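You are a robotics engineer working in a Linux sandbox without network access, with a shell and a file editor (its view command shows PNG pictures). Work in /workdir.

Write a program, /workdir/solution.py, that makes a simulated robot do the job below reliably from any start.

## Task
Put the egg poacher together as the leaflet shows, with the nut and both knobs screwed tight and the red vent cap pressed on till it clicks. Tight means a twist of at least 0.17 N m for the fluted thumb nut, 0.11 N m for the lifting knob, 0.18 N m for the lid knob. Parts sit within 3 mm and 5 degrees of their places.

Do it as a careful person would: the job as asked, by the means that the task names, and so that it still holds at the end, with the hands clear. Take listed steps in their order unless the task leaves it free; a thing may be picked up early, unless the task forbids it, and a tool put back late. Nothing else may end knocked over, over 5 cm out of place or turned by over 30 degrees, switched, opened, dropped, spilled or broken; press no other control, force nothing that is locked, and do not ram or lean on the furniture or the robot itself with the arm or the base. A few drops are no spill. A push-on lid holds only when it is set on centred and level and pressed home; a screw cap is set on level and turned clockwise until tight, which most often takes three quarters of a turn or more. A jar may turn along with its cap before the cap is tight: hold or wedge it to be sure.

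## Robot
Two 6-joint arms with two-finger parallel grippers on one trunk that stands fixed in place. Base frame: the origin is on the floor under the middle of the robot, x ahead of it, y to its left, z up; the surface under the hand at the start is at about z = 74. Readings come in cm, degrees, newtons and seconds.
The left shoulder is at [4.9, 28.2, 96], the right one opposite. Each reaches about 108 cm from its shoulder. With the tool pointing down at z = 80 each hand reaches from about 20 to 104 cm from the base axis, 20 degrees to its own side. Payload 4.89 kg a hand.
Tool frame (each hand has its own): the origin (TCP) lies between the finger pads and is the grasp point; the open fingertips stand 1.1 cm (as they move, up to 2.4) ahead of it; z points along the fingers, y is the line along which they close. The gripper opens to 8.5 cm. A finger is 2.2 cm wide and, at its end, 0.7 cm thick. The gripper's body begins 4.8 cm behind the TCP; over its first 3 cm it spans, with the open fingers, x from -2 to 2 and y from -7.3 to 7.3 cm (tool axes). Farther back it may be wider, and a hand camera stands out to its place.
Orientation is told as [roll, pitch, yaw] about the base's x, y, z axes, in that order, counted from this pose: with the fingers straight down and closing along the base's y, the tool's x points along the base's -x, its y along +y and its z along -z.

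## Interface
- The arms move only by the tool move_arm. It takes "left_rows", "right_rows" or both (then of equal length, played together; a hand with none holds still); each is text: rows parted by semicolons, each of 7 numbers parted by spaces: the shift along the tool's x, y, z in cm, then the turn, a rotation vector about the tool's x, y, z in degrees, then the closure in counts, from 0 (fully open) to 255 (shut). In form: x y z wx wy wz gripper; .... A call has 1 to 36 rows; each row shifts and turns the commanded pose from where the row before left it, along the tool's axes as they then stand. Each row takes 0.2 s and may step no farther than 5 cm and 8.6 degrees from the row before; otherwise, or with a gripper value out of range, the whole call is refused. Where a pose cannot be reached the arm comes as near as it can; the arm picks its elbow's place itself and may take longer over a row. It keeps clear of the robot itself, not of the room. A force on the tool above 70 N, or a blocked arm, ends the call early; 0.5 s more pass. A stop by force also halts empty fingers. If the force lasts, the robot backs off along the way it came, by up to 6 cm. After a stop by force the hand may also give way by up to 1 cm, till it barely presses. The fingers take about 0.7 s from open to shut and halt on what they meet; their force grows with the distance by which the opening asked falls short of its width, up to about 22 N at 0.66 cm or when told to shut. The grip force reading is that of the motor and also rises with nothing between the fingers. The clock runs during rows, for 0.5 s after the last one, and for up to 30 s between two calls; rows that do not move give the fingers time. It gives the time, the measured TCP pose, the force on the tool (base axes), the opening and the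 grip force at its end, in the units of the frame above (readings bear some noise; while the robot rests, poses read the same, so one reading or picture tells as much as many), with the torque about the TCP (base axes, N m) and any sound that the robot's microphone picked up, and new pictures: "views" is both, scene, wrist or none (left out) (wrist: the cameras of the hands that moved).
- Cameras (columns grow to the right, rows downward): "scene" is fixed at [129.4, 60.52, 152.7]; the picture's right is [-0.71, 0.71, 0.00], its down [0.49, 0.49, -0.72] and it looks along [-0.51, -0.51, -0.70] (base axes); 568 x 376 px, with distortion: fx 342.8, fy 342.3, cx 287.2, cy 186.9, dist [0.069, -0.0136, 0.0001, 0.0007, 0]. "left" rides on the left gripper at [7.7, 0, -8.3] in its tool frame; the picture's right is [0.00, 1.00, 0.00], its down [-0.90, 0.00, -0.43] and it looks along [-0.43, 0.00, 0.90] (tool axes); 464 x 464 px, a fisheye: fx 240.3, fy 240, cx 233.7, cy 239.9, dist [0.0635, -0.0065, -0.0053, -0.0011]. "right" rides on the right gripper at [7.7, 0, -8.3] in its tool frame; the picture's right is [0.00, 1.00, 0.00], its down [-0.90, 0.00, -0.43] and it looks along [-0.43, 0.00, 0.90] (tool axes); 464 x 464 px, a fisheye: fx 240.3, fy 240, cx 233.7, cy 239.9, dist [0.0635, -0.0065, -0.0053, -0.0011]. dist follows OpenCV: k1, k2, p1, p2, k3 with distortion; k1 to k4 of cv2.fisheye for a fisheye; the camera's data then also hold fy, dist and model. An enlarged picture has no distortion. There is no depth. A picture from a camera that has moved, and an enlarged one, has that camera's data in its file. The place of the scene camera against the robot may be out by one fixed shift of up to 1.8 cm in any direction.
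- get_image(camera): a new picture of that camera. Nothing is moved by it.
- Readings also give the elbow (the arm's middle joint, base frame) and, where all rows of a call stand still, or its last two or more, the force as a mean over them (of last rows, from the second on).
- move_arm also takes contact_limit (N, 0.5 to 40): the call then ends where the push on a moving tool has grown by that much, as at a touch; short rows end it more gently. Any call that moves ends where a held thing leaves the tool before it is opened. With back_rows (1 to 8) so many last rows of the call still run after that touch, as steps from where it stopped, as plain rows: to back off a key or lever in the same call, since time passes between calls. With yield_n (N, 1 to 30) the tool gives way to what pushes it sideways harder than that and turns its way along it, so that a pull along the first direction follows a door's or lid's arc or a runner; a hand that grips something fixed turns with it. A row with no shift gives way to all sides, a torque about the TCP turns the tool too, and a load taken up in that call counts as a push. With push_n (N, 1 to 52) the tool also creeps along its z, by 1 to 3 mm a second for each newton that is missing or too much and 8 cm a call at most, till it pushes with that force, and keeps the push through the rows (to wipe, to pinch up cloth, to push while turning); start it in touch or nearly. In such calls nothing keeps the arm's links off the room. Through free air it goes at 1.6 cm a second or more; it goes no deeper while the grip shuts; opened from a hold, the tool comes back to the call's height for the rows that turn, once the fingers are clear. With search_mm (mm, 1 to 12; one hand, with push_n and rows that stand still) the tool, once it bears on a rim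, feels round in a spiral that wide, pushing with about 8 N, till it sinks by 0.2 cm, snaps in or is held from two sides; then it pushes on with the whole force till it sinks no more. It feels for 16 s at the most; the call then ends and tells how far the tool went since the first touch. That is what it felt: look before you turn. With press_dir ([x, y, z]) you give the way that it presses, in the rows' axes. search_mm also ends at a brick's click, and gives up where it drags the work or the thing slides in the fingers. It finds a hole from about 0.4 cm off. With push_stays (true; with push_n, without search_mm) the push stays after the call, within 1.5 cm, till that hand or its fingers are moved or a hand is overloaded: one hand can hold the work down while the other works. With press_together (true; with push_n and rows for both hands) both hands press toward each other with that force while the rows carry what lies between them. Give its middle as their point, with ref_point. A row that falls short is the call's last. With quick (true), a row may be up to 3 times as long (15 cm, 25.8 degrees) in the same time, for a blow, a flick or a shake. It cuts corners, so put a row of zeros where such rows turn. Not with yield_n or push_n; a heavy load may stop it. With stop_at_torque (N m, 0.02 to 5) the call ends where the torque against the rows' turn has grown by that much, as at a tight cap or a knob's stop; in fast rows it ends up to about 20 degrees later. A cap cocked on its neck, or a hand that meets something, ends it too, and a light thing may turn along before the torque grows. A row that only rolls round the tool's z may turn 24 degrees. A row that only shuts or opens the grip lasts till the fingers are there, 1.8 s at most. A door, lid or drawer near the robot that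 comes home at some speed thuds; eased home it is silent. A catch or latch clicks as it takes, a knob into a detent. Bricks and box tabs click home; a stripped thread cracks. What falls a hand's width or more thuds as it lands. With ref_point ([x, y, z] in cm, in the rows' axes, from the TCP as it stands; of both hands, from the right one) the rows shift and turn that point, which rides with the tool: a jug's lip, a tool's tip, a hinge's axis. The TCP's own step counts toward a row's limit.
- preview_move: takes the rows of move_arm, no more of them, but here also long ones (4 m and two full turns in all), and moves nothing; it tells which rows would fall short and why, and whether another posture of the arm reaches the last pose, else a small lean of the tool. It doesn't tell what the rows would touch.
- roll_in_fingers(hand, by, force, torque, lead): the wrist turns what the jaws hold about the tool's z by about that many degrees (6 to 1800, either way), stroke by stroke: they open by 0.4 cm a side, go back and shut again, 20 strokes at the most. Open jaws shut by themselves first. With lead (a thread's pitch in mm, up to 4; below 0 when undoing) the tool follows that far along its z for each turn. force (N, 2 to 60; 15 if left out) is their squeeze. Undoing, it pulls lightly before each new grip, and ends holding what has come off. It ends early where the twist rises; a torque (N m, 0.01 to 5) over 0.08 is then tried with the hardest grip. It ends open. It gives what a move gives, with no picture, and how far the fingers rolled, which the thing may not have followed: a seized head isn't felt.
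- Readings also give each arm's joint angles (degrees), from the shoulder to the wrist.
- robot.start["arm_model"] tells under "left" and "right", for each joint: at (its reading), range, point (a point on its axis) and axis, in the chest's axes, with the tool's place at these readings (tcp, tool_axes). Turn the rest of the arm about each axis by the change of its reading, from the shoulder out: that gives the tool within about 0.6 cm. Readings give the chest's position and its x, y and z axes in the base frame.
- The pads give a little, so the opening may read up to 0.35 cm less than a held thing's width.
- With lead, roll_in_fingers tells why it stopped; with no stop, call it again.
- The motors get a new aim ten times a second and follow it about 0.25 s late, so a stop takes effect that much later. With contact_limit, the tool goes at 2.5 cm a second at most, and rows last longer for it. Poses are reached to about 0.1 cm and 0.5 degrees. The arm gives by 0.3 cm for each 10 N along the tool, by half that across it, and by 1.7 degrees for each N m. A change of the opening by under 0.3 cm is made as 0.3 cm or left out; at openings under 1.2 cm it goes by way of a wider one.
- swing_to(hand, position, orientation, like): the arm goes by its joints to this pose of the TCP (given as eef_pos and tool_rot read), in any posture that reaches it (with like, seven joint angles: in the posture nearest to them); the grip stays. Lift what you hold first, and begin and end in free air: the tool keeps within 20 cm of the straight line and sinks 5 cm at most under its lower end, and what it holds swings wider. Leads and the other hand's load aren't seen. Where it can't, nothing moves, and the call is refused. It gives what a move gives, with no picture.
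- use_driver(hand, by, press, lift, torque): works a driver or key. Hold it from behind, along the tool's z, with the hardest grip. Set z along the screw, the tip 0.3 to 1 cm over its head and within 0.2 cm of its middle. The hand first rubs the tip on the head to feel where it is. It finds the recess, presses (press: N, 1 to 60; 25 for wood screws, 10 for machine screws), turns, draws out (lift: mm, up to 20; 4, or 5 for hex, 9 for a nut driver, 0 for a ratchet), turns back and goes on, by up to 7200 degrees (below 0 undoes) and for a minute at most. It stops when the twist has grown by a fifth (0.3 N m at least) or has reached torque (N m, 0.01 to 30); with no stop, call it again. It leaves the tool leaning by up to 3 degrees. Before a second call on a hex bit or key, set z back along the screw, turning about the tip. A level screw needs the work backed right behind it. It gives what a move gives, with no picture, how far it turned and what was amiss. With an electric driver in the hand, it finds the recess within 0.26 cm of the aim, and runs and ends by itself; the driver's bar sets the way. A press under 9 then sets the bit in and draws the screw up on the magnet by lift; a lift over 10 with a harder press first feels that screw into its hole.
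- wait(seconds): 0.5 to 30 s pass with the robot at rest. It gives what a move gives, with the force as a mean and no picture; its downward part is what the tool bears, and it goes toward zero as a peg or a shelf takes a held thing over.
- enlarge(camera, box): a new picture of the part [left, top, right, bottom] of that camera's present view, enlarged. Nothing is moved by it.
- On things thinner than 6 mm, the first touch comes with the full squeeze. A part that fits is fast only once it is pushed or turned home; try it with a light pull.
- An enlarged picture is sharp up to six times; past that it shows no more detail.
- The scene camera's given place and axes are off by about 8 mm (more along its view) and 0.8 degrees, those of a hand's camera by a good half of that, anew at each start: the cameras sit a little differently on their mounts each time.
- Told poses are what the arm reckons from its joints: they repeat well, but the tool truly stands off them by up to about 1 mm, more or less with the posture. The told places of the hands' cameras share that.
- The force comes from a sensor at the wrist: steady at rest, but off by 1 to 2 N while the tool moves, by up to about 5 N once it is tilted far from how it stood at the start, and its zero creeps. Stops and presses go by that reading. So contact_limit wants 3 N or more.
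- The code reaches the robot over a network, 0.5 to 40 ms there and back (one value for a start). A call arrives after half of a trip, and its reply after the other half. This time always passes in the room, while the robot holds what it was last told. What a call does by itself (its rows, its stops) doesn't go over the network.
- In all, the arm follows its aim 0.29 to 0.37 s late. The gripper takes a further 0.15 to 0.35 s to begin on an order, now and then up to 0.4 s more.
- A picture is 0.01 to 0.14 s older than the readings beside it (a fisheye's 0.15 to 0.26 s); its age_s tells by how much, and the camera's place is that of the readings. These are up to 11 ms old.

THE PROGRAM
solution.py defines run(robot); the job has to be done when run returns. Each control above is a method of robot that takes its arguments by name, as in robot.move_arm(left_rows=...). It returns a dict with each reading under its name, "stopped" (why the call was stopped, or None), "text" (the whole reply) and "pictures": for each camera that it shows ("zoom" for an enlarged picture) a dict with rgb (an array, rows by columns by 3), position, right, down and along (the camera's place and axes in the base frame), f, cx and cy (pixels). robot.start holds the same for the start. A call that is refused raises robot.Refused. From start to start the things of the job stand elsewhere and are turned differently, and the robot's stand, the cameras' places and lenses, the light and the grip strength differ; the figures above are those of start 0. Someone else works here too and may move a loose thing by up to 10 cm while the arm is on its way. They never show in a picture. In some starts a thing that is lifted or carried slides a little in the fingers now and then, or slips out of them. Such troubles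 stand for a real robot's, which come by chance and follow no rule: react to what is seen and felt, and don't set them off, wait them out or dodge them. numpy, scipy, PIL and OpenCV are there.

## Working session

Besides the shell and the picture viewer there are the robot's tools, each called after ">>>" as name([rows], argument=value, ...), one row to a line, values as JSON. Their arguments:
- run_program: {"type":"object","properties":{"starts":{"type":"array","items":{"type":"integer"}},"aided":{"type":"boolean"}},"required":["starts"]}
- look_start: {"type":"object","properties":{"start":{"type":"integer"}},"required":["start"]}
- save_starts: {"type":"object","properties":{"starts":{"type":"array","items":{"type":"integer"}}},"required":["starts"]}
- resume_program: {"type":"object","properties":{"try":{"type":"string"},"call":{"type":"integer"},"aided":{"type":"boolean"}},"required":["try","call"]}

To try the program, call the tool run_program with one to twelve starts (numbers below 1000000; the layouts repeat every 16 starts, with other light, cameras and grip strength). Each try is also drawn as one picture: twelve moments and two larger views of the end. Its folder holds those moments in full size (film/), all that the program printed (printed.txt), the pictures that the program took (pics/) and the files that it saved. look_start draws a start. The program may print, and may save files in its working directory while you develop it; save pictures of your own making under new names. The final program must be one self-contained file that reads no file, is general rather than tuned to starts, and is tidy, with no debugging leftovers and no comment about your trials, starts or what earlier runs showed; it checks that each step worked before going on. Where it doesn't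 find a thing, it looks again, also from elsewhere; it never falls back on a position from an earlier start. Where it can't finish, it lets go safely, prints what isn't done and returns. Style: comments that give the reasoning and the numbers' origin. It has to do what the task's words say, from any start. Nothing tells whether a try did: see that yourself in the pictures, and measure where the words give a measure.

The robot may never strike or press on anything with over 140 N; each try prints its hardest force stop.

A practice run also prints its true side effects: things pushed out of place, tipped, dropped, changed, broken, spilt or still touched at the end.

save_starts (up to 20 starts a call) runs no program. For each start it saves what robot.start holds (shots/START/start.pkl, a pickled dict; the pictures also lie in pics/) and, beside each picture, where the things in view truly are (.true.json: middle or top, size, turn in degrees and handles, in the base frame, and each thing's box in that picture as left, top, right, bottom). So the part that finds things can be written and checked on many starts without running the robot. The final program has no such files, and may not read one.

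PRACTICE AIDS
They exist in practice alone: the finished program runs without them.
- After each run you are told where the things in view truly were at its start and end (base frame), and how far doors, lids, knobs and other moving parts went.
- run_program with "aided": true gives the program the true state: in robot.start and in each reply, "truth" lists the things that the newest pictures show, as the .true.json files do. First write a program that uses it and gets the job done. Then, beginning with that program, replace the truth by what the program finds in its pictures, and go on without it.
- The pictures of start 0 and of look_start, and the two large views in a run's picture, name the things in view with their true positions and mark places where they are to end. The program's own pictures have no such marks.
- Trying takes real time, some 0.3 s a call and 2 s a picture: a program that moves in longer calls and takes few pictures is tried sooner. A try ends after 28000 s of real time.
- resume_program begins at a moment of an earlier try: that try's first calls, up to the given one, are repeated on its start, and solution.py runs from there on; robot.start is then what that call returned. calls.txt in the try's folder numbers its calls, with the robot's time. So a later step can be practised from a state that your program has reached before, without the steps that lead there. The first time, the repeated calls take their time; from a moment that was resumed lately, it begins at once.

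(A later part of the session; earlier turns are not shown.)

```bash
cd /workdir; cat src/25_parts.py src/30_view.py
```

```text
# ----------------------------------------------------------------------------
# The parts. Sizes are measured from enlarged pictures. Each part's origin lies
# on its axis at its foot; the handle's is the hole at its inner end.
# ----------------------------------------------------------------------------

FULL_OPENING = 8.52


def tip_ahead(opening):
    """How far the fingertips stand ahead of the TCP: they swing on a 5.75 cm
    link, from the stated 1.1 cm when open to 2.4 cm when shut."""
    return math.sqrt(5.75 ** 2 - (opening / 2 - 0.56) ** 2) - 3.3


# hold is the tool's pose in the part's frame; fits says that the part can be
# put in its place with this grip, and not only be moved about the table.
Grip = namedtuple("Grip", "hold width opening cost fits")
LEANS = (0, 6, -6, 12, -12, 17, -17, 22, -22, 27, -27, 32, -32, 37, -37, 44, -44, 50)
ROLLS = (0, 8, -8, 15, -15)


def grip_at(tip, heading, lean, width, fits, play=1.6, roll=0.0, cost=0.0):
    """The grip whose fingertips' middle lies at tip. Upright fingers are liked best."""
    hold = level(*tip, heading) @ turn(y=-lean) @ turn(x=roll) @ TOOL_DOWN @ shift(z=-tip_ahead(width))
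    return Grip(hold, width, min(width + play, FULL_OPENING), cost + abs(lean) / 25 + abs(roll) / 12, fits)


def pinch(floor, width, headings, fit_lean=-1, x=0.0, rolls=(0,), **more):
    """Grips on an upright piece at x, with the fingertips no lower than floor.
    Leaning fingers reach farther; their lowest corner then stays near the
    piece's axis, so that the pads still cover it."""
    grips = []
    for heading, lean, roll in itertools.product(headings, LEANS, rolls):
        a, way = math.radians(lean), math.radians(heading)
        ahead = np.sign(lean) * (1.1 * math.cos(a) - 1.1 + 0.6 * min(1, abs(lean) / 25))
        rise = 1.1 * abs(math.sin(a)) + width / 2 * abs(math.sin(math.radians(roll)))
        tip = x + ahead * math.cos(way), ahead * math.sin(way), floor + rise
        grips.append(grip_at(tip, heading, lean, width, abs(lean) <= fit_lean and not roll, roll=roll, **more))
    return grips


def tab_grips():
    """A cup goes into the pan held by the two narrow edges of its tab: between
    tab and pan wall there is no room for a finger. The pads end 0.15 cm outside
    the tab, and can lean only away from the wall. With the camera on the outer
    side the fingers hide most of the cup."""
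    grips = []
    for lean in (0, 12, 22):
        a = math.radians(lean)
        tip = 3.45 + 0.3 * math.tan(a) - 1.1 * math.cos(a), 0, 3.2 + 1.3 * math.tan(a) - 1.1 * math.sin(a)
        grips += [grip_at(tip, 0, lean, 1.8, True, 0.8), grip_at(tip, 180, -lean, 1.8, True, 0.8, cost=0.7)]
    return grips


def fallen_grips(kind, pose):
    """Grips on a small part in any attitude; the fingers close along the level. If that
    is across its axis, a turn about that line stands it up. The other grips, and those
    with one side of the pads, are for a part that has rolled against something."""
    height, girth = kind.girth
    toward, grips = math.degrees(math.atan2(pose[1, 2], pose[0, 2])), []
    for heading in toward + np.arange(0, 360, 30):
        closing = level(0, 0, 0, heading)[:3, 1]
        if abs(closing @ pose[:3, 2]) < 0.15:
            point, width, leans, cost = apply(pose, (0, 0, height)), girth, range(-66, 67, 6), 0
        else:
            middle = apply(pose, kind.shape.middle)
            spread = (apply(pose, kind.shape.corners) - middle) @ closing
            point, width = middle + closing * (spread.max() + spread.min()) / 2, round(np.ptp(spread), 1)
            leans, cost = range(-48, 49, 12), width / kind.shape.radius
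        for lean, depth, aside in itertools.product(leans, (1.0, 0.6, 0.3, 0.1), (0, 0.5, -0.5, 0.8, -0.8)):
            hold = inv(pose) @ tool_pose(point, heading, lean) @ shift(aside, 0, depth - tip_ahead(width))
            grips.append(Grip(hold, width, min(width + 1.6, FULL_OPENING), cost + abs(lean) / 50 + 1 - depth + 2 * aside ** 2, False))
    return grips


class Kind:
    """shape is what a camera sees, body what the arms must keep clear of.
    The part looks alike after a turn by period (0: after any turn). A part that
    can fall over has a girth: the height and width at which it is then gripped."""

    def __init__(self, name, shape, body, period, grips=(), girth=None):
        self.name, self.shape, self.body, self.period = name, shape, body, period
        self.grips, self.girth = grips, girth

    @cached_property
    def marks(self):
        """What shows how the part is turned: the pieces off its axis, if it has any."""
        solids = [s for s in self.shape.solids if math.hypot(*s.middle[:2]) > 1]
        return Shape(solids, floor=self.shape.floor) if solids else self.shape

    @cached_property
    def whole(self):
        """The shape down to its foot, so that all attitudes are judged alike."""
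        shape = copy.copy(self.shape)
        shape.floor = -1
        return shape

    @cached_property
    def balls(self):
        """Points that fill the part, each with its depth under the surface."""
        step = max(0.7, self.shape.radius / 6)
        low, high = self.shape.corners.min(0), self.shape.corners.max(0)
        axes = [np.linspace(a, b, math.ceil((b - a) / step) + 1) for a, b in zip(low, high)]
        points = np.stack(np.meshgrid(*axes), -1).reshape(-1, 3)
        depth = -distance_to(self.body, np.eye(4), points)
        return np.c_[points, np.maximum(depth, 0)][depth > -0.4 * step]


ALL_ROUND = range(0, 360, 15)
FLATS = np.arange(22.5, 360, 45)        # a grip across an eight-sided piece turns it to these headings
ARMS = (90, 210, 330)                   # the trivet's arms, from the handle (leaflet, step 4)
HOLES = (45, 135, 225, 315)             # the plate's holes (steps 5 and 7)
VENT = -90                              # the lid's vent (the view from above)
HOLE_RING = 5.2
HOLE_DISCS = [(*level(0, 0, 0, a)[:2, 0] * HOLE_RING, 0.3, 3.05) for a in HOLES]
HANDLE_OUTLINE = [(-1.08, -1.1), (13, -1.39), (16.68, -0.97), (16.68, 0.97), (13, 1.39), (-1.08, 1.1)]

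PAN = Kind(
    "pan",
    Shape([Solid(rod(9.4, 0, 7, n=96), [(0, 0, 7, 9.18)]), block(9.4, 15.2, -1.37, 1.37, 4.15, 4.6),
           stud(0.3, 4.6, 6.1, 11.1), stud(0.29, 4.6, 7.0, 13.6)], [ring(9.18, 7, n=96)], floor=4.2),
    [tube(9.2, 9.6, 0, 7), tube(0, 9.4, 0, 0.4), box(9.4, 15.2, 1.4, 2, 4.6), tube(0, 0.3, 4, 6.1, 11.1),
     tube(0, 0.3, 4, 7, 13.6)], 360)
HANDLE = Kind(
    "handle",
    Shape([prism(HANDLE_OUTLINE, 0, 1.55)], [ring(r, 1.55, x, n=24) for r, x in ((0.32, 0), (0.32, 2.5), (0.38, 15.15))]),
    [box(-1.1, 16.7, 1.4, 0, 1.6)], 360,
    # It is fitted with the camera toward its inner end, where it sees the holes and the pins.
    [grip for x, width in ((1.0, 2.25), (5.0, 2.45), (7.5, 2.55), (10.0, 2.65), (13.0, 2.75)) for heading in (0, 180)
     for grip in pinch(0.3, width, [heading], 27 if heading == 0 and 4 < x < 11 else -1, x, ROLLS, cost=abs(x - 5) / 5)])
HANDLE_SEAT = shift(11.1, 0, 4.6)
# The handle hides the bracket that showed how the pan is turned, and takes its place.
HANDLED_PAN = Kind(
    "pan",
    Shape([PAN.shape.solids[0], apply(HANDLE_SEAT, HANDLE.shape.corners[:12])], [ring(9.18, 7, n=96)], floor=4.7),
    PAN.body, 360)
NUT = Kind(
    "nut",
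    Shape([np.vstack([padded(ring(0.85, 0, n=8), rounded(0.42, 1.35, 2.52, 0.2)), ring(0.8, 1.15)]), rod(0.8, 0, 1.15)],
          [ring(0.42, 0, n=24)]),
    [tube(0, 1.27, 0, 2.5)], 45, pinch(0.8, 2.45, FLATS, 0, rolls=ROLLS), (1.8, 2.45))
TRIVET = Kind(
    "trivet",
    Shape([apply(turn(z=a), block(0, 9, -0.56, 0.56, 0, 0.38)) for a in ARMS]
          + [lathe([(1.42, 0), (1.42, 0.45), (0.9, 0.72)]), rod(0.9, 0.72, 3.2), stud(0.395, 3.2, 5.8)]),
    [box(0, 9, 0.6, 0, 0.4, a) for a in ARMS] + [tube(0, 0.9, 0, 3.2), tube(0, 0.4, 0, 5.8)], 120,
    pinch(1.1, 1.8, ALL_ROUND, 22))
PLATE = Kind(
    "plate",
    Shape([Solid(rod(8.85, 0, 0.3, n=96), HOLE_DISCS), rod(1.1, 0.3, 1.82)],
          [ring(0.41, 1.82, n=24)] + [ring(r, z, x, y) for x, y, z, r in HOLE_DISCS]),
    [tube(0, 8.85, 0, 0.3), tube(0, 1.1, 0, 1.8)], 90, pinch(0.5, 2.05, FLATS, 22))
LIFTING_KNOB = Kind(
    "lifting knob",
    Shape([padded(ring(0.8, 0, n=6), rounded(0.545, 1.4, 2.52, 0.3)), rod(0.9, 0, 1.4)], [ring(0.52, 0, n=24)]),
    [tube(0, 1.35, 0, 2.5)], 60, pinch(0.8, 2.5, range(0, 360, 60), 0, rolls=ROLLS), (1.85, 2.55))
CUP = Kind(
    "cup",
    Shape([rod(3.4, 2.6, 2.9), lathe([(1.9, 0), (2.9, 2.6)]),
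           padded([(x, y) for x in (3.05, 3.15) for y in (-0.74, 0.74)], rounded(0.15, 2.9, 4.8, 0.14))], [ring(2.7, 2.9)]),
    [tube(0, 2.4, 0, 1.3), tube(0, 3.0, 1.3, 2.6), tube(0, 3.4, 2.6, 2.9), box(2.9, 3.3, 0.9, 2.9, 4.8)], 360,
    tab_grips() + pinch(1.5, 6.8, [a for a in ALL_ROUND if abs(wrap(a, 180)) <= 45])
    + pinch(3.2, 0.4, (90, 270), x=3.1, cost=0.5) + pinch(3.1, 1.8, (0, 180), x=3.1, rolls=ROLLS, cost=0.5), (2.75, 6.8))
LID = Kind(
    "lid",
    Shape([Solid(rod(9.8, 0.72, 1.06, n=96), [(0, 0, 1.06, 8.7)]), rod(1.29, 3.2, 4.82), stud(0.39, 4.82, 6.9),
           rod(0.9, 2.1, 3.02, 6.0), stud(0.4, 3.02, 4.1, 6.0)], [ring(8.7, 1.06, n=96)]),
    [tube(0, 9.8, 0, 1.1), tube(0, 7, 0, 2.3), tube(0, 4, 0, 3.1), tube(0, 1.3, 0, 4.8), tube(0, 0.4, 0, 6.9),
     tube(0, 0.9, 0, 3, 6.0), tube(0, 0.4, 0, 4.1, 6.0)], 360, pinch(3.45, 2.6, ALL_ROUND, 30))
GUARD = Kind(
    "finger guard",
    Shape([rod(2.79, 0, 0.4), rod(1.1, 0.4, 1.2)], [ring(0.44, z, n=24) for z in (0, 1.2)]),
    [tube(0, 2.8, 0, 0.4), tube(0, 1.1, 0, 1.2)], 0, pinch(0.55, 2.2, ALL_ROUND, 22), (0.2, 5.6))
LID_KNOB = Kind(
    "lid knob",
    Shape([lathe(rounded(1.99, 1.55, 2.98, 0.33, 0.38)), rod(1.07, 0, 1.55)], [ring(0.52, 0, n=24)]),
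    [tube(0, 2, 1.5, 3), tube(0, 1.05, 0, 1.5)], 0, pinch(1.0, 4.0, ALL_ROUND, 0), (2.27, 4.0))
CAP = Kind(
    "vent cap",
    Shape([lathe(rounded(0.895, 0, 1.68, 0.2))], [ring(0.5, 0, n=24)]),
    [tube(0, 0.9, 0, 1.7)], 0,
    pinch(0.4, 1.8, ALL_ROUND, 12) + pinch(0.75, 1.8, range(0, 360, 10), rolls=ROLLS, play=1.2, cost=0.5), (0.85, 1.8))
# The leaflet's origin is the middle of its lower edge; it faces along x and leans back by 30 degrees.
BOARD = shift(z=0.5) @ turn(y=-30)
LEAFLET = Kind(
    "leaflet",
    Shape([apply(BOARD, block(-0.1, 0, -21, 21, 0, 29.7))]),
    [box(-19.3, 0.2, 21, 0, 0.6)], 360)


class Part:
    def __init__(self, kind, pose):
        self.kind, self.pose = kind, pose
        self.look = kind             # what it is fitted with in pictures
        self.base = None             # the part that it sits on, once it is in its place
        self.seat = None             # and that place, in the frame of the base
        self.riders = []             # the parts that sit on it
        self.lost = False            # it has to be looked for
        self.fallen = False          # it lies tilted, or on something else than the table
        self.fast = False            # it is screwed tight or pressed home
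        self.checked = False         # it has been seen to sit as it should
        self.swept = 0               # how often it has been swept nearer
        self.misses = []             # the hands and holds that failed to grip it

    @property
    def loose(self):
        return self.base is None and self.kind not in (PAN, LEAFLET)

    @property
    def astray(self):
        """Nothing is known of where it is."""
        return self.lost and self.loose

    def join(self, base, seat):
        self.base, self.seat = base, seat
        base.riders.append(self)

    def part_from_base(self):
        self.base.riders.remove(self)
        self.base, self.fast, self.checked = None, False, False

    def move(self, pose):
        for rider in self.riders:
            rider.move(pose @ inv(self.pose) @ rider.pose)
        self.pose = pose

    def covers(self, point):
        """Whether the part stands on this spot of the table."""
        return self.distance(np.array([(*point[:2], self.pose[2, 3] + z) for z in (0.15, 1.0)])).min() < 0.3

    def distance(self, points):
        near = distance_to(self.kind.body, self.pose, points)
        if self.kind is LEAFLET:
            near = np.minimum(near, distance_to([box(-0.6, 0.1, 21, 0, 30)], self.pose @ BOARD, points))
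        return near

    @property
    def middle(self):
        return apply(self.pose, self.kind.shape.middle)


COUNTS = {PAN: 1, LID: 1, PLATE: 1, TRIVET: 1, HANDLE: 1, CUP: 4, GUARD: 1, LID_KNOB: 1, NUT: 1, LIFTING_KNOB: 1, CAP: 1}
# Until the table has been seen, the arms keep out of a block as high as the leaflet.
UNSEEN = Kind("unseen", Shape([block(22, 130, -90, 90, 0, 27)]), [box(22, 130, 90, 0, 27)], 0)


# ----------------------------------------------------------------------------
# Pictures, and fitting a shape's edges to them
# ----------------------------------------------------------------------------

def sample(image, uv):
    """The image's values at these pixels; uv is rows x columns x 2."""
    return cv2.remap(image, uv.astype(np.float32), None, cv2.INTER_LINEAR, borderMode=cv2.BORDER_REPLICATE)


# An edge counts fully from this step in tone over two pixels; grain stays under half of it.
EDGE = 0.12


def edge_field(tones, blur):
    """Each pixel's edge as a vector at twice the angle of its normal, so that
    it does not matter which side is the brighter. It is 1 long on the crest
    of any clear edge, however strong, and falls off beside it."""
    tones = cv2.GaussianBlur(tones, (0, 0), blur)
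    du, dv = (cv2.Sobel(tones, -1, k, 1 - k, scale=blur / 8) for k in (1, 0))
    field = cv2.merge([(du * du - dv * dv).sum(2), 2 * (du * dv).sum(2)])
    power = np.hypot(field[..., 0], field[..., 1]) + 1e-9
    crest = cv2.dilate(power, np.ones((2 * math.ceil(1.5 * blur) + 1,) * 2, np.uint8))
    return field * (np.tanh(crest * (2 / EDGE) ** 2) / np.sqrt(power * crest))[..., None]


def doubled(normals):
    u, v = normals.T
    return np.c_[u * u - v * v, 2 * u * v]


class View:
    """A picture with its camera. mount corrects the told place of the camera;
    blinds are (solid, pose) pairs that stand in front of it."""

    def __init__(self, picture, mount=np.eye(4), blinds=()):
        self.lens = {k: v for k, v in picture.items() if k != "rgb"}
        self.rgb = picture["rgb"]
        self.told = shift(*picture["position"])
        u, _, vt = np.linalg.svd(np.c_[picture["right"], picture["down"], picture["along"]])
        self.told[:3, :3] = u @ vt
        self.pose = self.told @ mount
        self.blinds = list(blinds)

    def pixels(self, points, pose=None):
        x, y, z = np.moveaxis(apply(inv(self.pose if pose is None else pose), points), -1, 0)
        lens = self.lens
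        k = lens.get("dist")
        if lens.get("model") == "fisheye":
            r = np.hypot(x, y) + 1e-9
            angle = np.minimum(np.arctan2(r, z), 1.4)
            scale = angle * np.polyval([*k[::-1], 1], angle ** 2) / r
            a, b = x * scale, y * scale
        else:
            a, b = x / np.maximum(z, 1e-3), y / np.maximum(z, 1e-3)
            if k is not None:
                r2 = np.minimum(a * a + b * b, 2.0)
                scale = np.polyval([k[4], k[1], k[0], 1], r2)
                a, b = (a * scale + 2 * k[2] * a * b + k[3] * (r2 + 2 * a * a),
                        b * scale + 2 * k[3] * a * b + k[2] * (r2 + 2 * b * b))
        return np.stack([lens["cx"] + lens["f"] * a, lens["cy"] + lens.get("fy", lens["f"]) * b], -1)

    def inside(self, uv, border=4):
        h, w = self.rgb.shape[:2]
        ok = (uv.min(-1) > border) & (uv[..., 0] < w - 1 - border) & (uv[..., 1] < h - 1 - border)
        if self.lens.get("model") == "fisheye":      # its corners are black
            ok &= np.hypot(uv[..., 0] - self.lens["cx"], uv[..., 1] - self.lens["cy"]) < 0.55 * w
        return ok

    def unhidden(self, points):
        seen = np.ones(len(points), bool)
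        for solid, pose in self.blinds:
            back = inv(pose)
            seen[seen] = ~solid.hides(apply(back, points[seen]), apply(back, self.pose[:3, 3]), 0.12)
        return seen

    def pixel_size(self, point):
        return np.linalg.norm(point - self.pose[:3, 3]) / self.lens["f"]

    @cached_property
    def tones(self):
        """Brightness, redness and yellowness as logarithms, so that neither
        exposure nor colour cast changes an edge's strength. The two colours
        count more, because wood grain and shadows are mostly brightness."""
        r, g, b = cv2.split(np.log(cv2.GaussianBlur(self.rgb.astype(np.float32), (0, 0), 0.7) + 25))
        return cv2.merge([(r + g + b) / 3, 1.5 * (r - g), 1.0 * (g - b)])

    def outline(self, shape, pose, count):
        """Up to count visible edge points of a part: in its own frame, as
        pixels, and the normals there."""
        eye = apply(inv(pose), self.pose[:3, 3])
        size = self.pixel_size(apply(pose, shape.middle))
        points, along = shape.edge_points(eye, min(2 * size, shape.radius / 12))
        shown = (points[:, 2] > shape.floor) | (tilt_of(pose) > 45)
        keep = np.nonzero(shown & self.inside(self.pixels(apply(pose, points))))[0]
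        keep = keep[::len(keep) // (3 * count) + 1]
        keep = keep[shape.unhidden(points[keep], eye)]
        keep = keep[self.unhidden(apply(pose, points[keep]))]
        keep = keep[::len(keep) // count + 1]
        points, along = points[keep], along[keep]
        uv = self.pixels(apply(pose, points))
        way = self.pixels(apply(pose, points + 0.01 * along)) - uv
        length = np.linalg.norm(way, axis=1)
        seen = length > 0.003 / size      # not seen end-on
        return points[seen], uv[seen], way[seen, ::-1] * [1, -1] / length[seen, None]

    def edges_near(self, uv, normals, reach):
        """Per point: how far along its normal the best edge lies, and its strength."""
        steps = np.arange(-reach - 1.5, reach + 1.6, 0.5)
        line = uv[:, None] + steps[None, :, None] * normals[:, None]
        beside = normals[:, None, ::-1] * [1, -1]
        tones = sum(sample(self.tones, line + k * beside) for k in (-2, -1, 0, 1, 2)) / 5
        step = np.linalg.norm(tones[:, 4:] - tones[:, :-4], axis=2)
        mid, before, after = step[:, 1:-1], step[:, :-2], step[:, 2:]
        at = steps[3:-3]
        merit = np.sqrt(mid) * np.exp(-0.5 * (at / (0.7 * reach)) ** 2) * ((mid >= before) & (mid > after))
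        i, k = np.arange(len(uv)), merit.argmax(1)
        a, b, c = before[i, k], mid[i, k], after[i, k]
        offset = at[k] + 0.25 * np.clip((a - c) / np.minimum(a - 2 * b + c, -1e-6), -1, 1)
        return offset, b * (merit[i, k] > 0)


# The ways in which a pose may stray when a part is fitted: each column is a
# shift and turn in the part's frame, one sigma long. The last is about its axis.
UPRIGHT = np.diag([2, 2, 0, 0, 0, 10.0])
ANY_HEIGHT = np.diag([2, 2, 1, 0, 0, 10.0])
ANY_POSE = np.diag([0.5, 0.5, 0.5, 2.5, 2.5, 5])


def on_the_level(pose):
    """UPRIGHT for a part in any attitude: it slides and turns on the level plane."""
    return np.kron(np.eye(2), pose[:3, :3].T) @ UPRIGHT


def ranked(shape, views, poses, span, grain, count=160):
    """Slides each pose by up to span cm over the level plane, in steps of grain,
    to where its outline best meets the pictures' edges. The best come first."""
    axis = np.arange(-math.ceil(span / grain), math.ceil(span / grain) + 1) * grain
    moves = np.array([(x, y, 0) for x in axis for y in axis if math.hypot(x, y) <= span + grain / 2])
    scores = np.zeros((len(poses), len(moves)))
    for view in views:
        field = edge_field(view.tones, max(1.0, 0.7 * grain / view.pixel_size(apply(poses[0], shape.middle))))
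        for k, pose in enumerate(poses):
            points, _, normals = view.outline(shape, pose, count)
            if len(points):
                moved = view.pixels(apply(pose, points)[None] + moves[:, None])
                met = np.maximum((sample(field, moved) * doubled(normals)).sum(2), 0) - 0.1
                scores[k] += (met * view.inside(moved)).sum(1) / max(len(points), count / 2)
    return [shift(*moves[scores[k].argmax()]) @ poses[k] for k in np.argsort(-scores.max(1), kind="stable")]


def search(shape, views, poses, span, grain, count=160):
    return ranked(shape, views, poses, span, grain, count)[0]


def edge_terms(shape, view, pose, reach, count=500):
    """One picture's share in a fit: how far each edge lies from the outline
    (pixels), its weight, and how that changes with the part's and with the
    camera's pose."""
    points, uv, normals = view.outline(shape, pose, count)
    if len(points) < 8:
        return np.zeros(0), np.zeros(0), np.zeros((0, 6)), np.zeros((0, 6))
    offset, strength = view.edges_near(uv, normals, reach)
    placed, probes = apply(pose, points), [nudge(d) for d in np.eye(6) * 0.01]
    by_part = [((view.pixels(apply(pose @ d, points)) - uv) * normals).sum(1) / 0.01 for d in probes]
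    by_camera = [((view.pixels(placed, view.pose @ d) - uv) * normals).sum(1) / 0.01 for d in probes]
    return offset, np.clip(2 * strength / EDGE - 0.6, 0, 1), np.array(by_part).T, np.array(by_camera).T


def robust_step(offset, weight, slopes, reach, strayed):
    """A Gauss-Newton step, in sigmas, that ignores stray edges and keeps near the prior."""
    step = np.zeros(len(strayed))
    for share in (0.8, 0.5, 0.3, 0.25, 0.25):
        # Neighbouring points share their errors, so each counts as 1.5 px uncertain.
        w = weight / (1 + ((offset - slopes @ step) / (share * reach)) ** 2) ** 2 / 1.5 ** 2
        step = np.linalg.solve(slopes.T @ (slopes * w[:, None]) + np.eye(len(step)), slopes.T @ (w * offset) - strayed)
    return step


def fit(shape, views, pose, leeway=UPRIGHT, reaches=(8, 5, 3.5, 2.5, 2.5)):
    """Refines a pose; also gives the share of the outline that lies on edges."""
    first, strayed = pose, np.zeros(leeway.shape[1])
    for reach in reaches:
        offset, weight, slopes, _ = map(np.concatenate, zip(*(edge_terms(shape, v, pose, reach) for v in views)))
        if len(offset) < 20:
            return first, 0.0
        # The shape's own errors do not average out: a picture is worth some 40 points.
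        step = robust_step(offset, weight * min(1, 40 * len(views) / len(offset)), slopes @ leeway, reach, strayed)
        pose, strayed = pose @ nudge(leeway @ step), strayed + step
    return pose, float(np.mean(weight * (abs(offset - slopes @ leeway @ step) < 1.3)))


def agreement(shape, views, pose):
    """The share of the outline that lies on edges, with the pose as it is."""
    return fit(shape, views, pose, 0 * UPRIGHT, [2.5])[1]


def evidence(shape, views, pose):
    """The length of outline that lies on edges, less the length that doesn't, and
    their share: of two poses that both fit, this prefers the one that explains more.
    The bore counts threefold, since it alone tells a part's foot from its top."""
    met, weights = [np.zeros(1)], [np.ones(1)]
    for view in views:
        # Views from different postures disagree by up to a millimetre.
        points, uv, normals = view.outline(shape, fit(shape, [view], pose, np.eye(6, 3) * 0.1, (5, 3))[0], 9999)
        if len(points):
            offset, strength = view.edges_near(uv, normals, 2.5)
            met.append(np.clip(2 * strength / EDGE - 0.6, 0, 1) * (abs(offset) < 1.5))
            weights.append(1 + 2 * (np.hypot(points[:, 0], points[:, 1]) < 0.6))
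    met, weights = np.concatenate(met), np.concatenate(weights)
    return float(weights @ (2 * met - 1)), float(met.mean())


def near_and_far(view, pose, distances=(0, -0.8, 0.8, -1.6, 1.6, -2.4, 2.4)):
    """The pose moved along the line of sight; if not told, by as much as a
    camera may be out along its view before it is calibrated."""
    way = pose[:3, 3] - view.pose[:3, 3]
    return [shift(*(way * far / np.linalg.norm(way))) @ pose for far in distances]


def fit_mount(shape, views, pose):
    """Finds the camera's error on its mount from several views of one part
    that stood still. Gives the mount, the part's pose and the share on edges."""
    # The stated errors of a hand camera, which are larger along its view.
    sigma = np.r_[ANY_HEIGHT.diagonal(), 0.5, 0.5, 1.5, 0.6, 0.6, 0.6]
    # Each view is first fitted alone, since the error moves it by many pixels.
    own = [fit(shape, [v], search(shape, [v], near_and_far(v, pose), 2.0, 0.1), ANY_POSE) for v in views]
    seen = [inv(v.pose) @ p for v, (p, _) in zip(views, own)]
    mount, strayed = np.eye(4), np.zeros(12)
    for _ in range(4):
        rows = []
        for view, local in zip(views, seen):
            trial = copy.copy(view)
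            trial.pose = view.told @ mount
            points, uv, normals = view.outline(shape, view.pose @ local, 200)
            now = trial.pixels(apply(pose, points))
            moved = [trial.pixels(apply(pose @ nudge(d), points)) for d in np.eye(6) * 0.01]
            moved += [trial.pixels(apply(pose, points), trial.pose @ nudge(d)) for d in np.eye(6) * 0.01]
            rows.append((((uv - now) * normals).sum(1), np.array([((m - now) * normals).sum(1) / 0.01 for m in moved]).T))
        offset, slopes = map(np.concatenate, zip(*rows))
        step = robust_step(offset, np.ones(len(offset)), slopes * sigma, 200, strayed)
        pose, mount, strayed = pose @ nudge((step * sigma)[:6]), mount @ nudge((step * sigma)[6:]), strayed + step
    for reach in (7, 5, 4, 3):
        for view in views:
            view.pose = view.told @ mount
        offset, weight, a, b = map(np.concatenate, zip(*(edge_terms(shape, v, pose, reach) for v in views)))
        step = robust_step(offset, weight, np.c_[a, b] * sigma, reach, strayed)
        pose, mount, strayed = pose @ nudge((step * sigma)[:6]), mount @ nudge((step * sigma)[6:]), strayed + step
    for view in views:
        view.pose = view.told @ mount
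    return mount, pose, float(np.mean(weight * (abs(offset) < 1.5)))
```

```bash
cd /workdir; cat src/35_find.py src/40_arm.py src/45_hand.py
```

```text
# ----------------------------------------------------------------------------
# Finding parts: first by colour and size from above, then by their edges
# ----------------------------------------------------------------------------

# Redness and yellowness against those of the wooden table, as View.tones measures them.
HUES = {"table": (0, 0), "grey": (-0.31, -0.12), "yellow": (-0.12, 0.37), "blue": (-0.74, -0.45), "red": (0.82, -0.09)}
HUE_OF = {CUP: "yellow", LIFTING_KNOB: "blue", CAP: "red"}
CELL = 0.3               # cm; the side of a square of the map from above
GRAIN = 0.15             # the wood is up to this much lighter or darker than its mean, as a logarithm
WIDEST_LOOK = 48         # degrees from straight down; farther out the parts' sides hide their tops

Sighting = namedtuple("Sighting", "score kind pose")


def about_middle(kind, angle):
    """The turn of a part on the spot: about its axis, or the handle's middle."""
    x = kind.shape.middle[0] if kind is HANDLE else 0
    return level(x, 0, 0, angle) @ shift(-x)


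@lru_cache(maxsize=None)
def stencils(kind):
    """A part's widest level from above: its height, and for each turn that
    matters the turn, the cells that the part covers and a band around them."""
    top = kind.shape.solids[0].corners[:, 2].max()
    solids = [s for s in kind.shape.solids if abs(s.corners[:, 2].max() - top) < 0.1]
    half = math.ceil((kind.shape.radius + 2) / CELL)
    angles = {HANDLE: range(0, 180, 6), TRIVET: range(0, 120, 6), PLATE: range(0, 90, 10)}.get(kind, [0])
    result = []
    for angle in angles:
        pose = shift(-kind.shape.middle[0] * (kind is HANDLE)) @ about_middle(kind, angle)
        cover = np.zeros((2 * half + 1,) * 2, np.uint8)
        for solid in solids:
            corners = np.rint(apply(pose, solid.corners)[:, :2] / CELL * 0.97).astype(np.int32) + half
            cv2.fillConvexPoly(cover, cv2.convexHull(corners), 1)
        for x, y, _, radius in HOLE_DISCS * (kind is PLATE):
            cv2.circle(cover, np.rint(apply(pose, (x, y, 0))[:2] / CELL).astype(int) + half, round(radius / CELL), 0, -1)
        away = cv2.distanceTransform(1 - cover, cv2.DIST_L2, 3) * CELL
        band = (away > 0.5) & (away < 1.4)
        result.append((pose, (cover / cover.sum()).astype(np.float32), (band / band.sum()).astype(np.float32)))
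    return top, result


class HueMap:
    """A picture's colours, sorted into the known hues and redrawn from above.
    What the known parts cover is left out."""

    def __init__(self, view, table, known=()):
        self.view, self.table = view, table
        self.free = np.ones(view.rgb.shape[:2], np.float32)
        for solid, pose in view.blinds + [(solid, part.pose) for part in known for solid in part.kind.shape.solids]:
            corners = view.pixels(apply(pose, solid.corners))
            if view.inside(corners).any():
                outline = cv2.convexHull(corners.astype(np.int32))
                cv2.fillConvexPoly(self.free, outline, 0)
                cv2.polylines(self.free, [outline], True, 0, 5 if known else 1)
        reach = (view.pose[2, 3] - table) * math.tan(math.radians(WIDEST_LOOK))
        self.xs, self.ys = (np.arange(c - reach, c + reach, CELL) for c in view.pose[:2, 3])
        tones, inside, free = self.redrawn(0)
        # The table is the reddest of the large things in view.
        colours = tones[inside & free, 1:]
        self.wood = np.median(colours[colours[:, 0] > np.percentile(colours[:, 0], 35)], 0)

    def redrawn(self, height):
        """For each cell of the level at this height: its tones, whether it is in the picture, and whether it is free."""
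        points = np.stack([*np.meshgrid(self.xs, self.ys), np.full((len(self.ys), len(self.xs)), self.table + height)], -1)
        uv = self.view.pixels(points)
        return sample(self.view.tones, uv), self.view.inside(uv), sample(self.free, uv) > 0.9

    def patches(self, kind, height, fallen):
        """The cells that may show this part, and those that may lie around it."""
        tones, inside, free = self.redrawn(height)
        nearest = np.argmin([np.linalg.norm(tones[..., 1:] - self.wood - hue, axis=2) for hue in HUES.values()], 0)
        own, table = ((nearest == list(HUES).index(name)) & inside & free for name in (HUE_OF.get(kind, "grey"), "table"))
        if not fallen:
            return own, table
        if kind in HUE_OF:
            return own, ~own
        if not kind.girth:
            return own, table | inside & ~free
        # Chrome mirrors the wood, and the table's gloss is grey too. But a small
        # part stands out from what is around it by more than the grain does.
        brightness = (40 * tones[..., 0]).astype(np.uint8)
        odd = np.clip(cv2.absdiff(brightness, cv2.medianBlur(brightness, 25)) / 40 / GRAIN - 1, 0, 1) * free
        return odd * inside, (1 - odd) * inside

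    def sightings(self, kind, count, fallen=False):
        """The likeliest places of a part: its own hue with table all round it.
        A fallen one may also lie beside other parts or, if it is coloured, on them."""
        height, turns = stencils(kind)
        own, around = np.float32(self.patches(kind, height, fallen))
        scores = np.array([cv2.filter2D(own, -1, cover, borderType=cv2.BORDER_CONSTANT)
                           * cv2.filter2D(around, -1, band, borderType=cv2.BORDER_CONSTANT) for _, cover, band in turns])
        best, found = scores.max(0), []
        for _ in range(count):
            row, col = np.unravel_index(best.argmax(), best.shape)
            pose = shift(self.xs[col], self.ys[row], self.table) @ turns[scores[:, row, col].argmax()][0]
            found.append(Sighting(float(best[row, col]), kind, pose))
            cv2.circle(best, (int(col), int(row)), round(max(1.5 * kind.shape.radius, 3) / CELL), 0, -1)
        return found


def locate(kind, views, pose, span, sweep=0.0, leeway=UPRIGHT):
    """Fits a part that lies within span cm and sweep degrees of pose."""
    shape, leeway = kind.shape, leeway if kind.period or tilt_of(pose) > 45 else leeway[:, :-1]
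    grain = max(span / 14, shape.radius / 45)
    # Long or three-armed things meet no edge until their turn is nearly right.
    turns = np.arange(-12, 13, 3) if sweep and kind in (HANDLE, TRIVET, PLATE, HANDLED_PAN) else [0]
    found = search(shape, views, [pose @ about_middle(kind, a) for a in turns], span, grain)
    # Where little of the part shows, the search may be misled by what stands around it.
    searched, kept = fit(shape, views, found, leeway), fit(shape, views, pose, leeway)
    pose, share = searched if searched[1] > kept[1] + 0.03 else kept
    if not (sweep > 12 and kind.period):
        return pose, share
    if kind is HANDLE:      # only its holes tell its two ends apart
        turned = [pose @ about_middle(kind, 180)] * (sweep >= 180)
    else:
        half = min(sweep, kind.period / 2)
        sectors = np.array_split(np.linspace(-half, half, math.ceil(half) + 1), math.ceil(half / 20))
        turned = [search(kind.marks, views, [pose @ turn(z=a) for a in sector], shape.radius / 70, shape.radius / 70, 80)
                  for sector in sectors]
    fits = [(pose, share)] + [fit(shape, views, p, leeway) for p in turned]
    return max(fits, key=lambda result: result[1] + agreement(kind.marks, views, result[0]))


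def identify(kind, view, pose):
    """Fits a sighting in a picture whose camera may be uncalibrated."""
    pose = search(kind.shape, [view], near_and_far(view, pose), 1.5, max(0.1, kind.shape.radius / 45), 80)
    return locate(kind, [view], pose, 0.8, 180, ANY_HEIGHT)


def attitudes(kind):
    """The turns about its middle in which a part may land. A wide one falls flat
    or onto something; a small one may lie any way up, and its spin hardly shows."""
    tilts = range(0, 181, 30) if kind.girth else (0, 15, 30, 45)
    spins = [0] if kind.girth or kind is LID else range(0, min(kind.period, 180), 6)
    turns = []
    for tilt, spin in itertools.product(tilts, spins):
        for way in np.linspace(0, 2 * np.pi, max(1, round(16 * math.sin(math.radians(tilt)))), endpoint=False):
            turns.append(kind.shape.about_middle(tilt * math.cos(way), tilt * math.sin(way)) @ kind.shape.about_middle(z=spin))
    return turns


def coarse_grain(kind):
    return float(np.clip(kind.shape.radius / 8, 0.15, 0.5))


def guesses(kind, views, middle, span, floor):
    """The attitudes and places near middle that best match the pictures; upright is
    always among them. floor is the level on which the part rests, or None if not known."""
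    poses = [shift(*middle - kind.shape.middle) @ attitude for attitude in attitudes(kind)]
    if floor is not None:
        poses = [kind.shape.resting(pose, floor) for pose in poses]
    found = ranked(kind.whole, views, poses, span, coarse_grain(kind), 80)
    return found[:6 if kind.girth else 3] + [min(found, key=lambda pose: round(tilt_of(pose)))]


def climb(kind, views, pose, far=0.0):
    """Fits a part in any attitude: finds its distance from the first camera to within
    far cm, and then follows the edges uphill in ever smaller steps of height and turn."""
    shape, grain = kind.whole, coarse_grain(kind)
    pose = search(shape, views, near_and_far(views[0], pose, np.arange(-far, far + 0.1, 2 * grain)), 2 * grain, grain, 80)
    for step in np.maximum(grain * np.array([1, 1, 0.7, 0.7, 0.5, 0.3, 0.2]), 0.06):
        turns = np.vstack([np.eye(3), -np.eye(3)]) * math.degrees(1.5 * step / shape.radius)
        poses = [raised(pose, z) for z in (0, step, -step)] + [pose @ shape.about_middle(*t) for t in turns]
        pose = search(shape, views, poses, 2 * step, step, 80)
    return fit(shape, views, pose, ANY_POSE)


def find_leaflet(views, table):
    """The leaflet stands between the arms and faces away from the robot."""
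    poses = [level(x, y, table, yaw) for x in range(30, 85, 12) for y in range(-24, 37, 12) for yaw in (-6, 0, 6)]
    pose = search(LEAFLET.shape, views, poses, 9, 1.0, 60)
    return search(LEAFLET.shape, views, [pose @ turn(z=a) for a in range(-6, 7)], 2, 0.4)


# ----------------------------------------------------------------------------
# An arm's reach and bulk
# ----------------------------------------------------------------------------

CAMERA_PLACE = np.array([7.7, 0, -8.3])          # in the tool's frame, as stated
UP = np.array([0.0, 0.0, 1.0])
PAD_BALLS = 24


@lru_cache(maxsize=64)
def hand_balls(opening):
    """Balls (x, y, z, radius) that fill the gripper; the pads come first."""
    tip, y = tip_ahead(opening), opening / 2
    pads = [(x, s * (y + 0.35), tip - z, 0.36) for s in (1, -1) for x in (-0.78, -0.26, 0.26, 0.78) for z in (0.34, 0.9, 1.5)]
    finger = [(x, y + 0.75, tip - z, 0.65) for x in (-0.45, 0.45) for z in (1.6, 2.4, 3.2)]
    finger += [(x, y + 1.5, tip - 4.8, 1.4) for x in (-0.6, 0.6)] + [(0, y / 2 + 3.4, -4.9, 1.9), (0, 4.6, -7.2, 2.2)]
    body = [(0, 0, -8.7, 3.9), (0, 0, -12, 4.3), (8.2, 0, -9.5, 2.3), (5.5, 0, -11, 1.5)]
    return np.array(pads + [(x, s * y, z, r) for s in (1, -1) for x, y, z, r in finger] + body)


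@lru_cache(maxsize=64)
def hand_solids(opening):
    """What the gripper hides of its own camera's view."""
    tip, y = tip_ahead(opening), opening / 2
    pad = block(-1.1, 1.1, y, y + 0.7, tip - 3.75, tip)
    back = np.vstack([block(-0.9, 0.9, y + 0.6, y + 1.4, tip - 1.0, tip - 0.8), block(-1.3, 1.3, y, y + 1.7, tip - 4.8, tip - 3.8)])
    link = np.vstack([block(-1.9, 1.9, y + 0.1, y + 3.1, tip - 4.0, tip - 3.9), block(-2, 2, 0.6, 6.8, -8, -7)])
    return [Solid(s * [1, side, 1]) for s in (pad, back, link) for side in (1, -1)] + [Solid(block(-3.4, 3.4, -4, 4, -12, -4.8))]


class Arm:
    """The elbow-up posture of an arm, solved in closed form. A posture is six
    angles (radians): heading, upper arm from upright, elbow, wrist pitch from
    level, wrist swing, and the tool's roll from the arm's heading."""

    def __init__(self, model, chest):
        points, axes = np.array(model["point"]), np.array(model["axis"])
        self.shoulder = apply(chest, points[0])
        side = (points - points[0]) @ axes[1]
        flat = points - np.outer(side, axes[1])
        self.inward = np.sign(side[1])
        self.offset = side[5]
        self.upper, self.fore = np.linalg.norm(flat[3] - flat[1]), np.linalg.norm(flat[4] - flat[3])
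        self.wrist = abs((points[6] - points[5]) @ axes[5])
        self.spare = 0.0             # cm; grows if the arm touches something after all
        self.length = abs((np.array(model["tcp"]) - points[5]) @ axes[6])

    def solve(self, poses):
        """Postures for these poses, and which of them are within reach."""
        tool_x, tool_z = poses[..., :3, 0], poses[..., :3, 2]
        w = poses[..., :3, 3] - self.length * tool_z - self.shoulder
        out = np.maximum(np.hypot(w[..., 0], w[..., 1]), 20)
        heading = np.arctan2(w[..., 1], w[..., 0]) - np.arcsin(self.offset / out)
        ahead, left = self.plane(heading)
        pitch = np.arctan2(-(tool_z * ahead).sum(-1), -tool_z[..., 2])
        swing = np.arcsin(np.clip((tool_z * left).sum(-1), -1, 1))
        link = np.cos(pitch)[..., None] * ahead - np.sin(pitch)[..., None] * UP
        roll = np.arctan2(-(tool_x * np.cross(link, tool_z)).sum(-1), -(tool_x * link).sum(-1))
        r, z = ((w - self.wrist * link) * ahead).sum(-1), (w - self.wrist * link)[..., 2]
        elbow = np.arccos(np.clip((r * r + z * z - self.upper ** 2 - self.fore ** 2) / (2 * self.upper * self.fore), -1, 1))
        lift = np.arctan2(r, z) - np.arctan2(self.fore * np.sin(elbow), self.upper + self.fore * np.cos(elbow))
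        # Well inside the joints' ranges: elbow 2 to 164, roll up to 175 degrees.
        ok = (elbow > math.radians(11)) & (elbow < math.radians(155)) & (abs(roll) < math.radians(166))
        return np.stack([heading, lift, elbow, pitch, swing, roll], -1), ok

    @staticmethod
    def plane(heading):
        c, s = np.cos(heading), np.sin(heading)
        return np.stack([c, s, 0 * c], -1), np.stack([-s, c, 0 * c], -1)

    def links(self, q):
        heading, lift, elbow, pitch, swing, roll = (q[..., k, None] for k in range(6))
        ahead, left = self.plane(heading[..., 0])
        bend = self.shoulder + self.upper * (np.sin(lift) * ahead + np.cos(lift) * UP)
        wrist = bend + self.fore * (np.sin(lift + elbow) * ahead + np.cos(lift + elbow) * UP)
        link = np.cos(pitch) * ahead - np.sin(pitch) * UP
        tool_z = np.sin(swing) * left - np.cos(swing) * np.cross(link, left)
        tool_x = -np.cos(roll) * link - np.sin(roll) * np.cross(link, tool_z)
        return left, bend, wrist, wrist + self.offset * left + self.wrist * link, tool_x, tool_z

    def poses(self, q):
        *_, head, tool_x, tool_z = self.links(q)
        T = np.zeros(q.shape[:-1] + (4, 4))
        T[..., :3, :] = np.stack([tool_x, np.cross(tool_z, tool_x), tool_z, head + self.length * tool_z], -1)
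        T[..., 3, 3] = 1
        return T

    def balls(self, q):
        """Balls that fill the links of this UR5e arm. The housing at the elbow is
        its bulkiest piece, and the one that comes nearest to the leaflet."""
        left, bend, wrist, head, _, tool_z = self.links(q)
        side = self.inward * left
        housing = bend + (self.shoulder - bend) * 3 / self.upper
        runs = [(self.shoulder + 13.9 * side, bend + 13.9 * side, 5.3, 5.3, 18), (housing + 10 * side, housing + 17 * side, 8.3, 8.3, 4),
                (bend, bend + 8 * side, 6.9, 6.9, 3), (bend + side, wrist + side, 6.3, 4.8, 12),
                (wrist - 1.5 * side, wrist + 13.4 * side, 5, 5, 5), (wrist + 13.4 * side, head, 5, 5, 4),
                (head - 2 * tool_z, head + 9 * tool_z, 4.8, 4.5, 4)]
        points = [a + (b - a) * t for a, b, *_, n in runs for t in np.linspace(0, 1, n)]
        return np.stack(points, -2), np.concatenate([np.linspace(*run[2:]) for run in runs]) + self.spare


# ----------------------------------------------------------------------------
# Driving one hand
# ----------------------------------------------------------------------------

ROWS_A_CALL = 36
SHUT = 255
TOUCH = 4.0              # N; the force reading is off by up to 2 N in motion
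SHARPEST_BOX = 78        # px; an enlarged picture is sharp up to six times
LEAST_FIELD = 8.0        # cm; a closer view shows more detail than the shapes have
GIVE = np.array([0.015, 0.015, 0.03])    # cm per N across and along an upright tool, as stated


class Trouble(Exception):
    """A step did not work; it may be tried again."""


def straight(start, goal, step, step_angle=6.0):
    """Evenly spaced poses on the straight line from start (left out) to goal."""
    six = six_of(inv(start) @ goal)
    count = math.ceil(max(np.linalg.norm(six[:3]) / step, np.linalg.norm(six[3:]) / step_angle, 1))
    return [start @ nudge(six * k / count) for k in range(1, count + 1)]


def paced(poses, pace):
    """Picks one pose a row from a finely drawn way: at most pace cm and twice
    as many degrees apart, and slow at ends and bends, where the arm's lag
    would cut the corner."""
    fine = np.array(poses[:1].tolist() + [p for a, b in zip(poses, poses[1:]) for p in straight(a, b, 0.25, 0.5)])
    steps = np.array([six_of(inv(a) @ b) for a, b in zip(fine, fine[1:])])
    length = np.maximum(np.linalg.norm(steps[:, :3], axis=1), np.linalg.norm(steps[:, 3:], axis=1) / 2) + 1e-9
    at = np.r_[0, np.cumsum(length)]
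    heading = np.diff(fine[:, :3, 3], axis=0) / length[:, None]
    bends = np.r_[0, at[1:-1][np.linalg.norm(np.diff(heading, axis=0), axis=1) > 0.4], at[-1]]
    picked, k = [], 0
    while k < len(fine) - 1:
        stride = min(pace, 0.7 + 0.45 * abs(bends - at[k]).min())
        k = max(k + 1, np.searchsorted(at, at[k] + stride, "right") - 1)
        picked.append(fine[k])
    return picked


class Hand:
    """An arm with its gripper and camera, and their latest readings."""

    def __init__(self, robot, name):
        self.robot, self.name = robot, name
        chest = shift(*robot.start["chest position"])
        chest[:3, :3] = np.transpose(robot.start["chest axes"])
        self.arm = Arm(robot.start["arm_model"][name], chest)
        self.read(robot.start)
        self.aim = self.pose         # the commanded pose, from which rows count
        self.first_view = View(robot.start["pictures"][name])
        self.camera = inv(self.pose) @ self.first_view.told
        self.mount = np.eye(4)       # the camera's error, once it is measured
        self.closure = 0
        self.part = self.grip = None
        self.hold = None             # the tool's pose in the held part's frame, as last seen
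        self.bias = None             # what a free fit of the held part gets wrong
        self.share = None            # and how well it matched when the part was taken
        self.tare = None             # the free force reading, while the hand works in touch
        self.heard = ""

    def read(self, reply):
        def get(key):
            return np.array(reply[f"{self.name}_{key}"], float)

        self.pose = shift(*get("eef_pos"))
        self.pose[:3, :3] = Rotation.from_euler("xyz", get("tool_rot"), degrees=True).as_matrix() @ TOOL_DOWN[:3, :3]
        self.opening = float(get("opening"))
        self.force, self.torque = get("contact_force"), get("wrist_torque")

    def call(self, control, **arguments):
        try:
            reply = getattr(self.robot, control)(**arguments)
        except self.robot.Refused as refusal:
            self.aim = self.pose
            raise Trouble(f"a move was refused: {refusal}")
        self.read(reply)
        self.heard += reply["text"]
        if "leant on" in reply["text"]:
            self.arm.spare += 0.7
            reply["stopped"] = reply["stopped"] or "the arm touched something"
        bent = np.zeros(3) if self.tare is None else GIVE * (self.force - self.tare)
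        # The arm lands within about 0.05 cm and 0.3 degrees of its aim, by chance;
        # chasing that would double it. A larger difference is no chance.
        off = six_of(inv(self.aim) @ shift(*-bent) @ self.pose)
        lost = bool(reply["stopped"]) or control != "move_arm"
        shares = [1.0 if lost or np.linalg.norm(v) > most else 0.25 for v, most in ((off[:3], 0.11), (off[3:], 0.5))]
        self.aim = self.aim @ nudge(off * np.repeat(shares, 3))
        return reply

    @property
    def posture(self):
        return self.arm.solve(self.pose)[0]

    @property
    def push(self):
        """How hard the hand presses down."""
        return self.force[2] - self.tare[2]

    @property
    def held_pose(self):
        return self.pose @ inv(self.hold)

    def play(self, poses, still=0, closures=None, **options):
        """One row for each pose, then some that stand still. Gives the last reply."""
        poses = list(poses) or [self.aim]
        poses += poses[-1:] * still
        closures = closures or [self.closure] * len(poses)
        for first in range(0, len(poses), ROWS_A_CALL):
            rows = []
            for pose, closure in zip(poses[first:first + ROWS_A_CALL], closures[first:]):
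                rows.append(" ".join(f"{v:.4f}" for v in six_of(inv(self.aim) @ pose)) + f" {closure}")
                self.aim = pose
            reply = self.call("move_arm", **{f"{self.name}_rows": ";".join(rows)}, **options)
            if reply["stopped"]:
                break
        return reply

    def line(self, goal, step=1.0, **options):
        return self.play(straight(self.aim, goal, step, min(6.0, 4 * step)), **options)

    def settle(self, goal, step=0.6):
        """Goes straight to a pose near by, as exactly as the arm can."""
        for _ in range(3):
            if self.line(goal, step, still=1)["stopped"]:
                raise Trouble("the hand met something")
            far, angle = gap(self.pose, goal)
            if far < 0.11 and angle < 0.5:
                return

    def set_closure(self, opening):
        self.closure = int(np.clip(round(SHUT * (1 - opening / FULL_OPENING)), 0, SHUT))

    def move_fingers(self, opening):
        """They begin up to 0.75 s late and need 0.7 s for their whole way."""
        self.set_closure(opening)
        return self.play([self.aim], still=4)

    def blinds(self):
        return [(solid, self.pose) for solid in hand_solids(round(self.opening, 1))]

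    def picture(self):
        return View(self.robot.get_image(camera=self.name)["pictures"][self.name], self.mount, self.blinds())

    def close_up(self, points, margin=0.5):
        """An enlarged picture of these points, with margin cm around them."""
        view = copy.copy(self.first_view)
        view.pose = self.pose @ self.camera @ self.mount
        size = view.rgb.shape[0]
        uv = np.clip(view.pixels(points), 0, size)
        low, high = uv.min(0), uv.max(0)
        pixel = view.pixel_size(points.mean(0))
        side = int(np.clip(max(*(high - low + 2 * margin / pixel), LEAST_FIELD / pixel), SHARPEST_BOX, 0.8 * size))
        left, top = (int(v) for v in np.clip((low + high - side) / 2, 0, size - side))
        reply = self.robot.enlarge(camera=self.name, box=[left, top, left + side, top + side])
        return View(reply["pictures"]["zoom"], self.mount, self.blinds())
```

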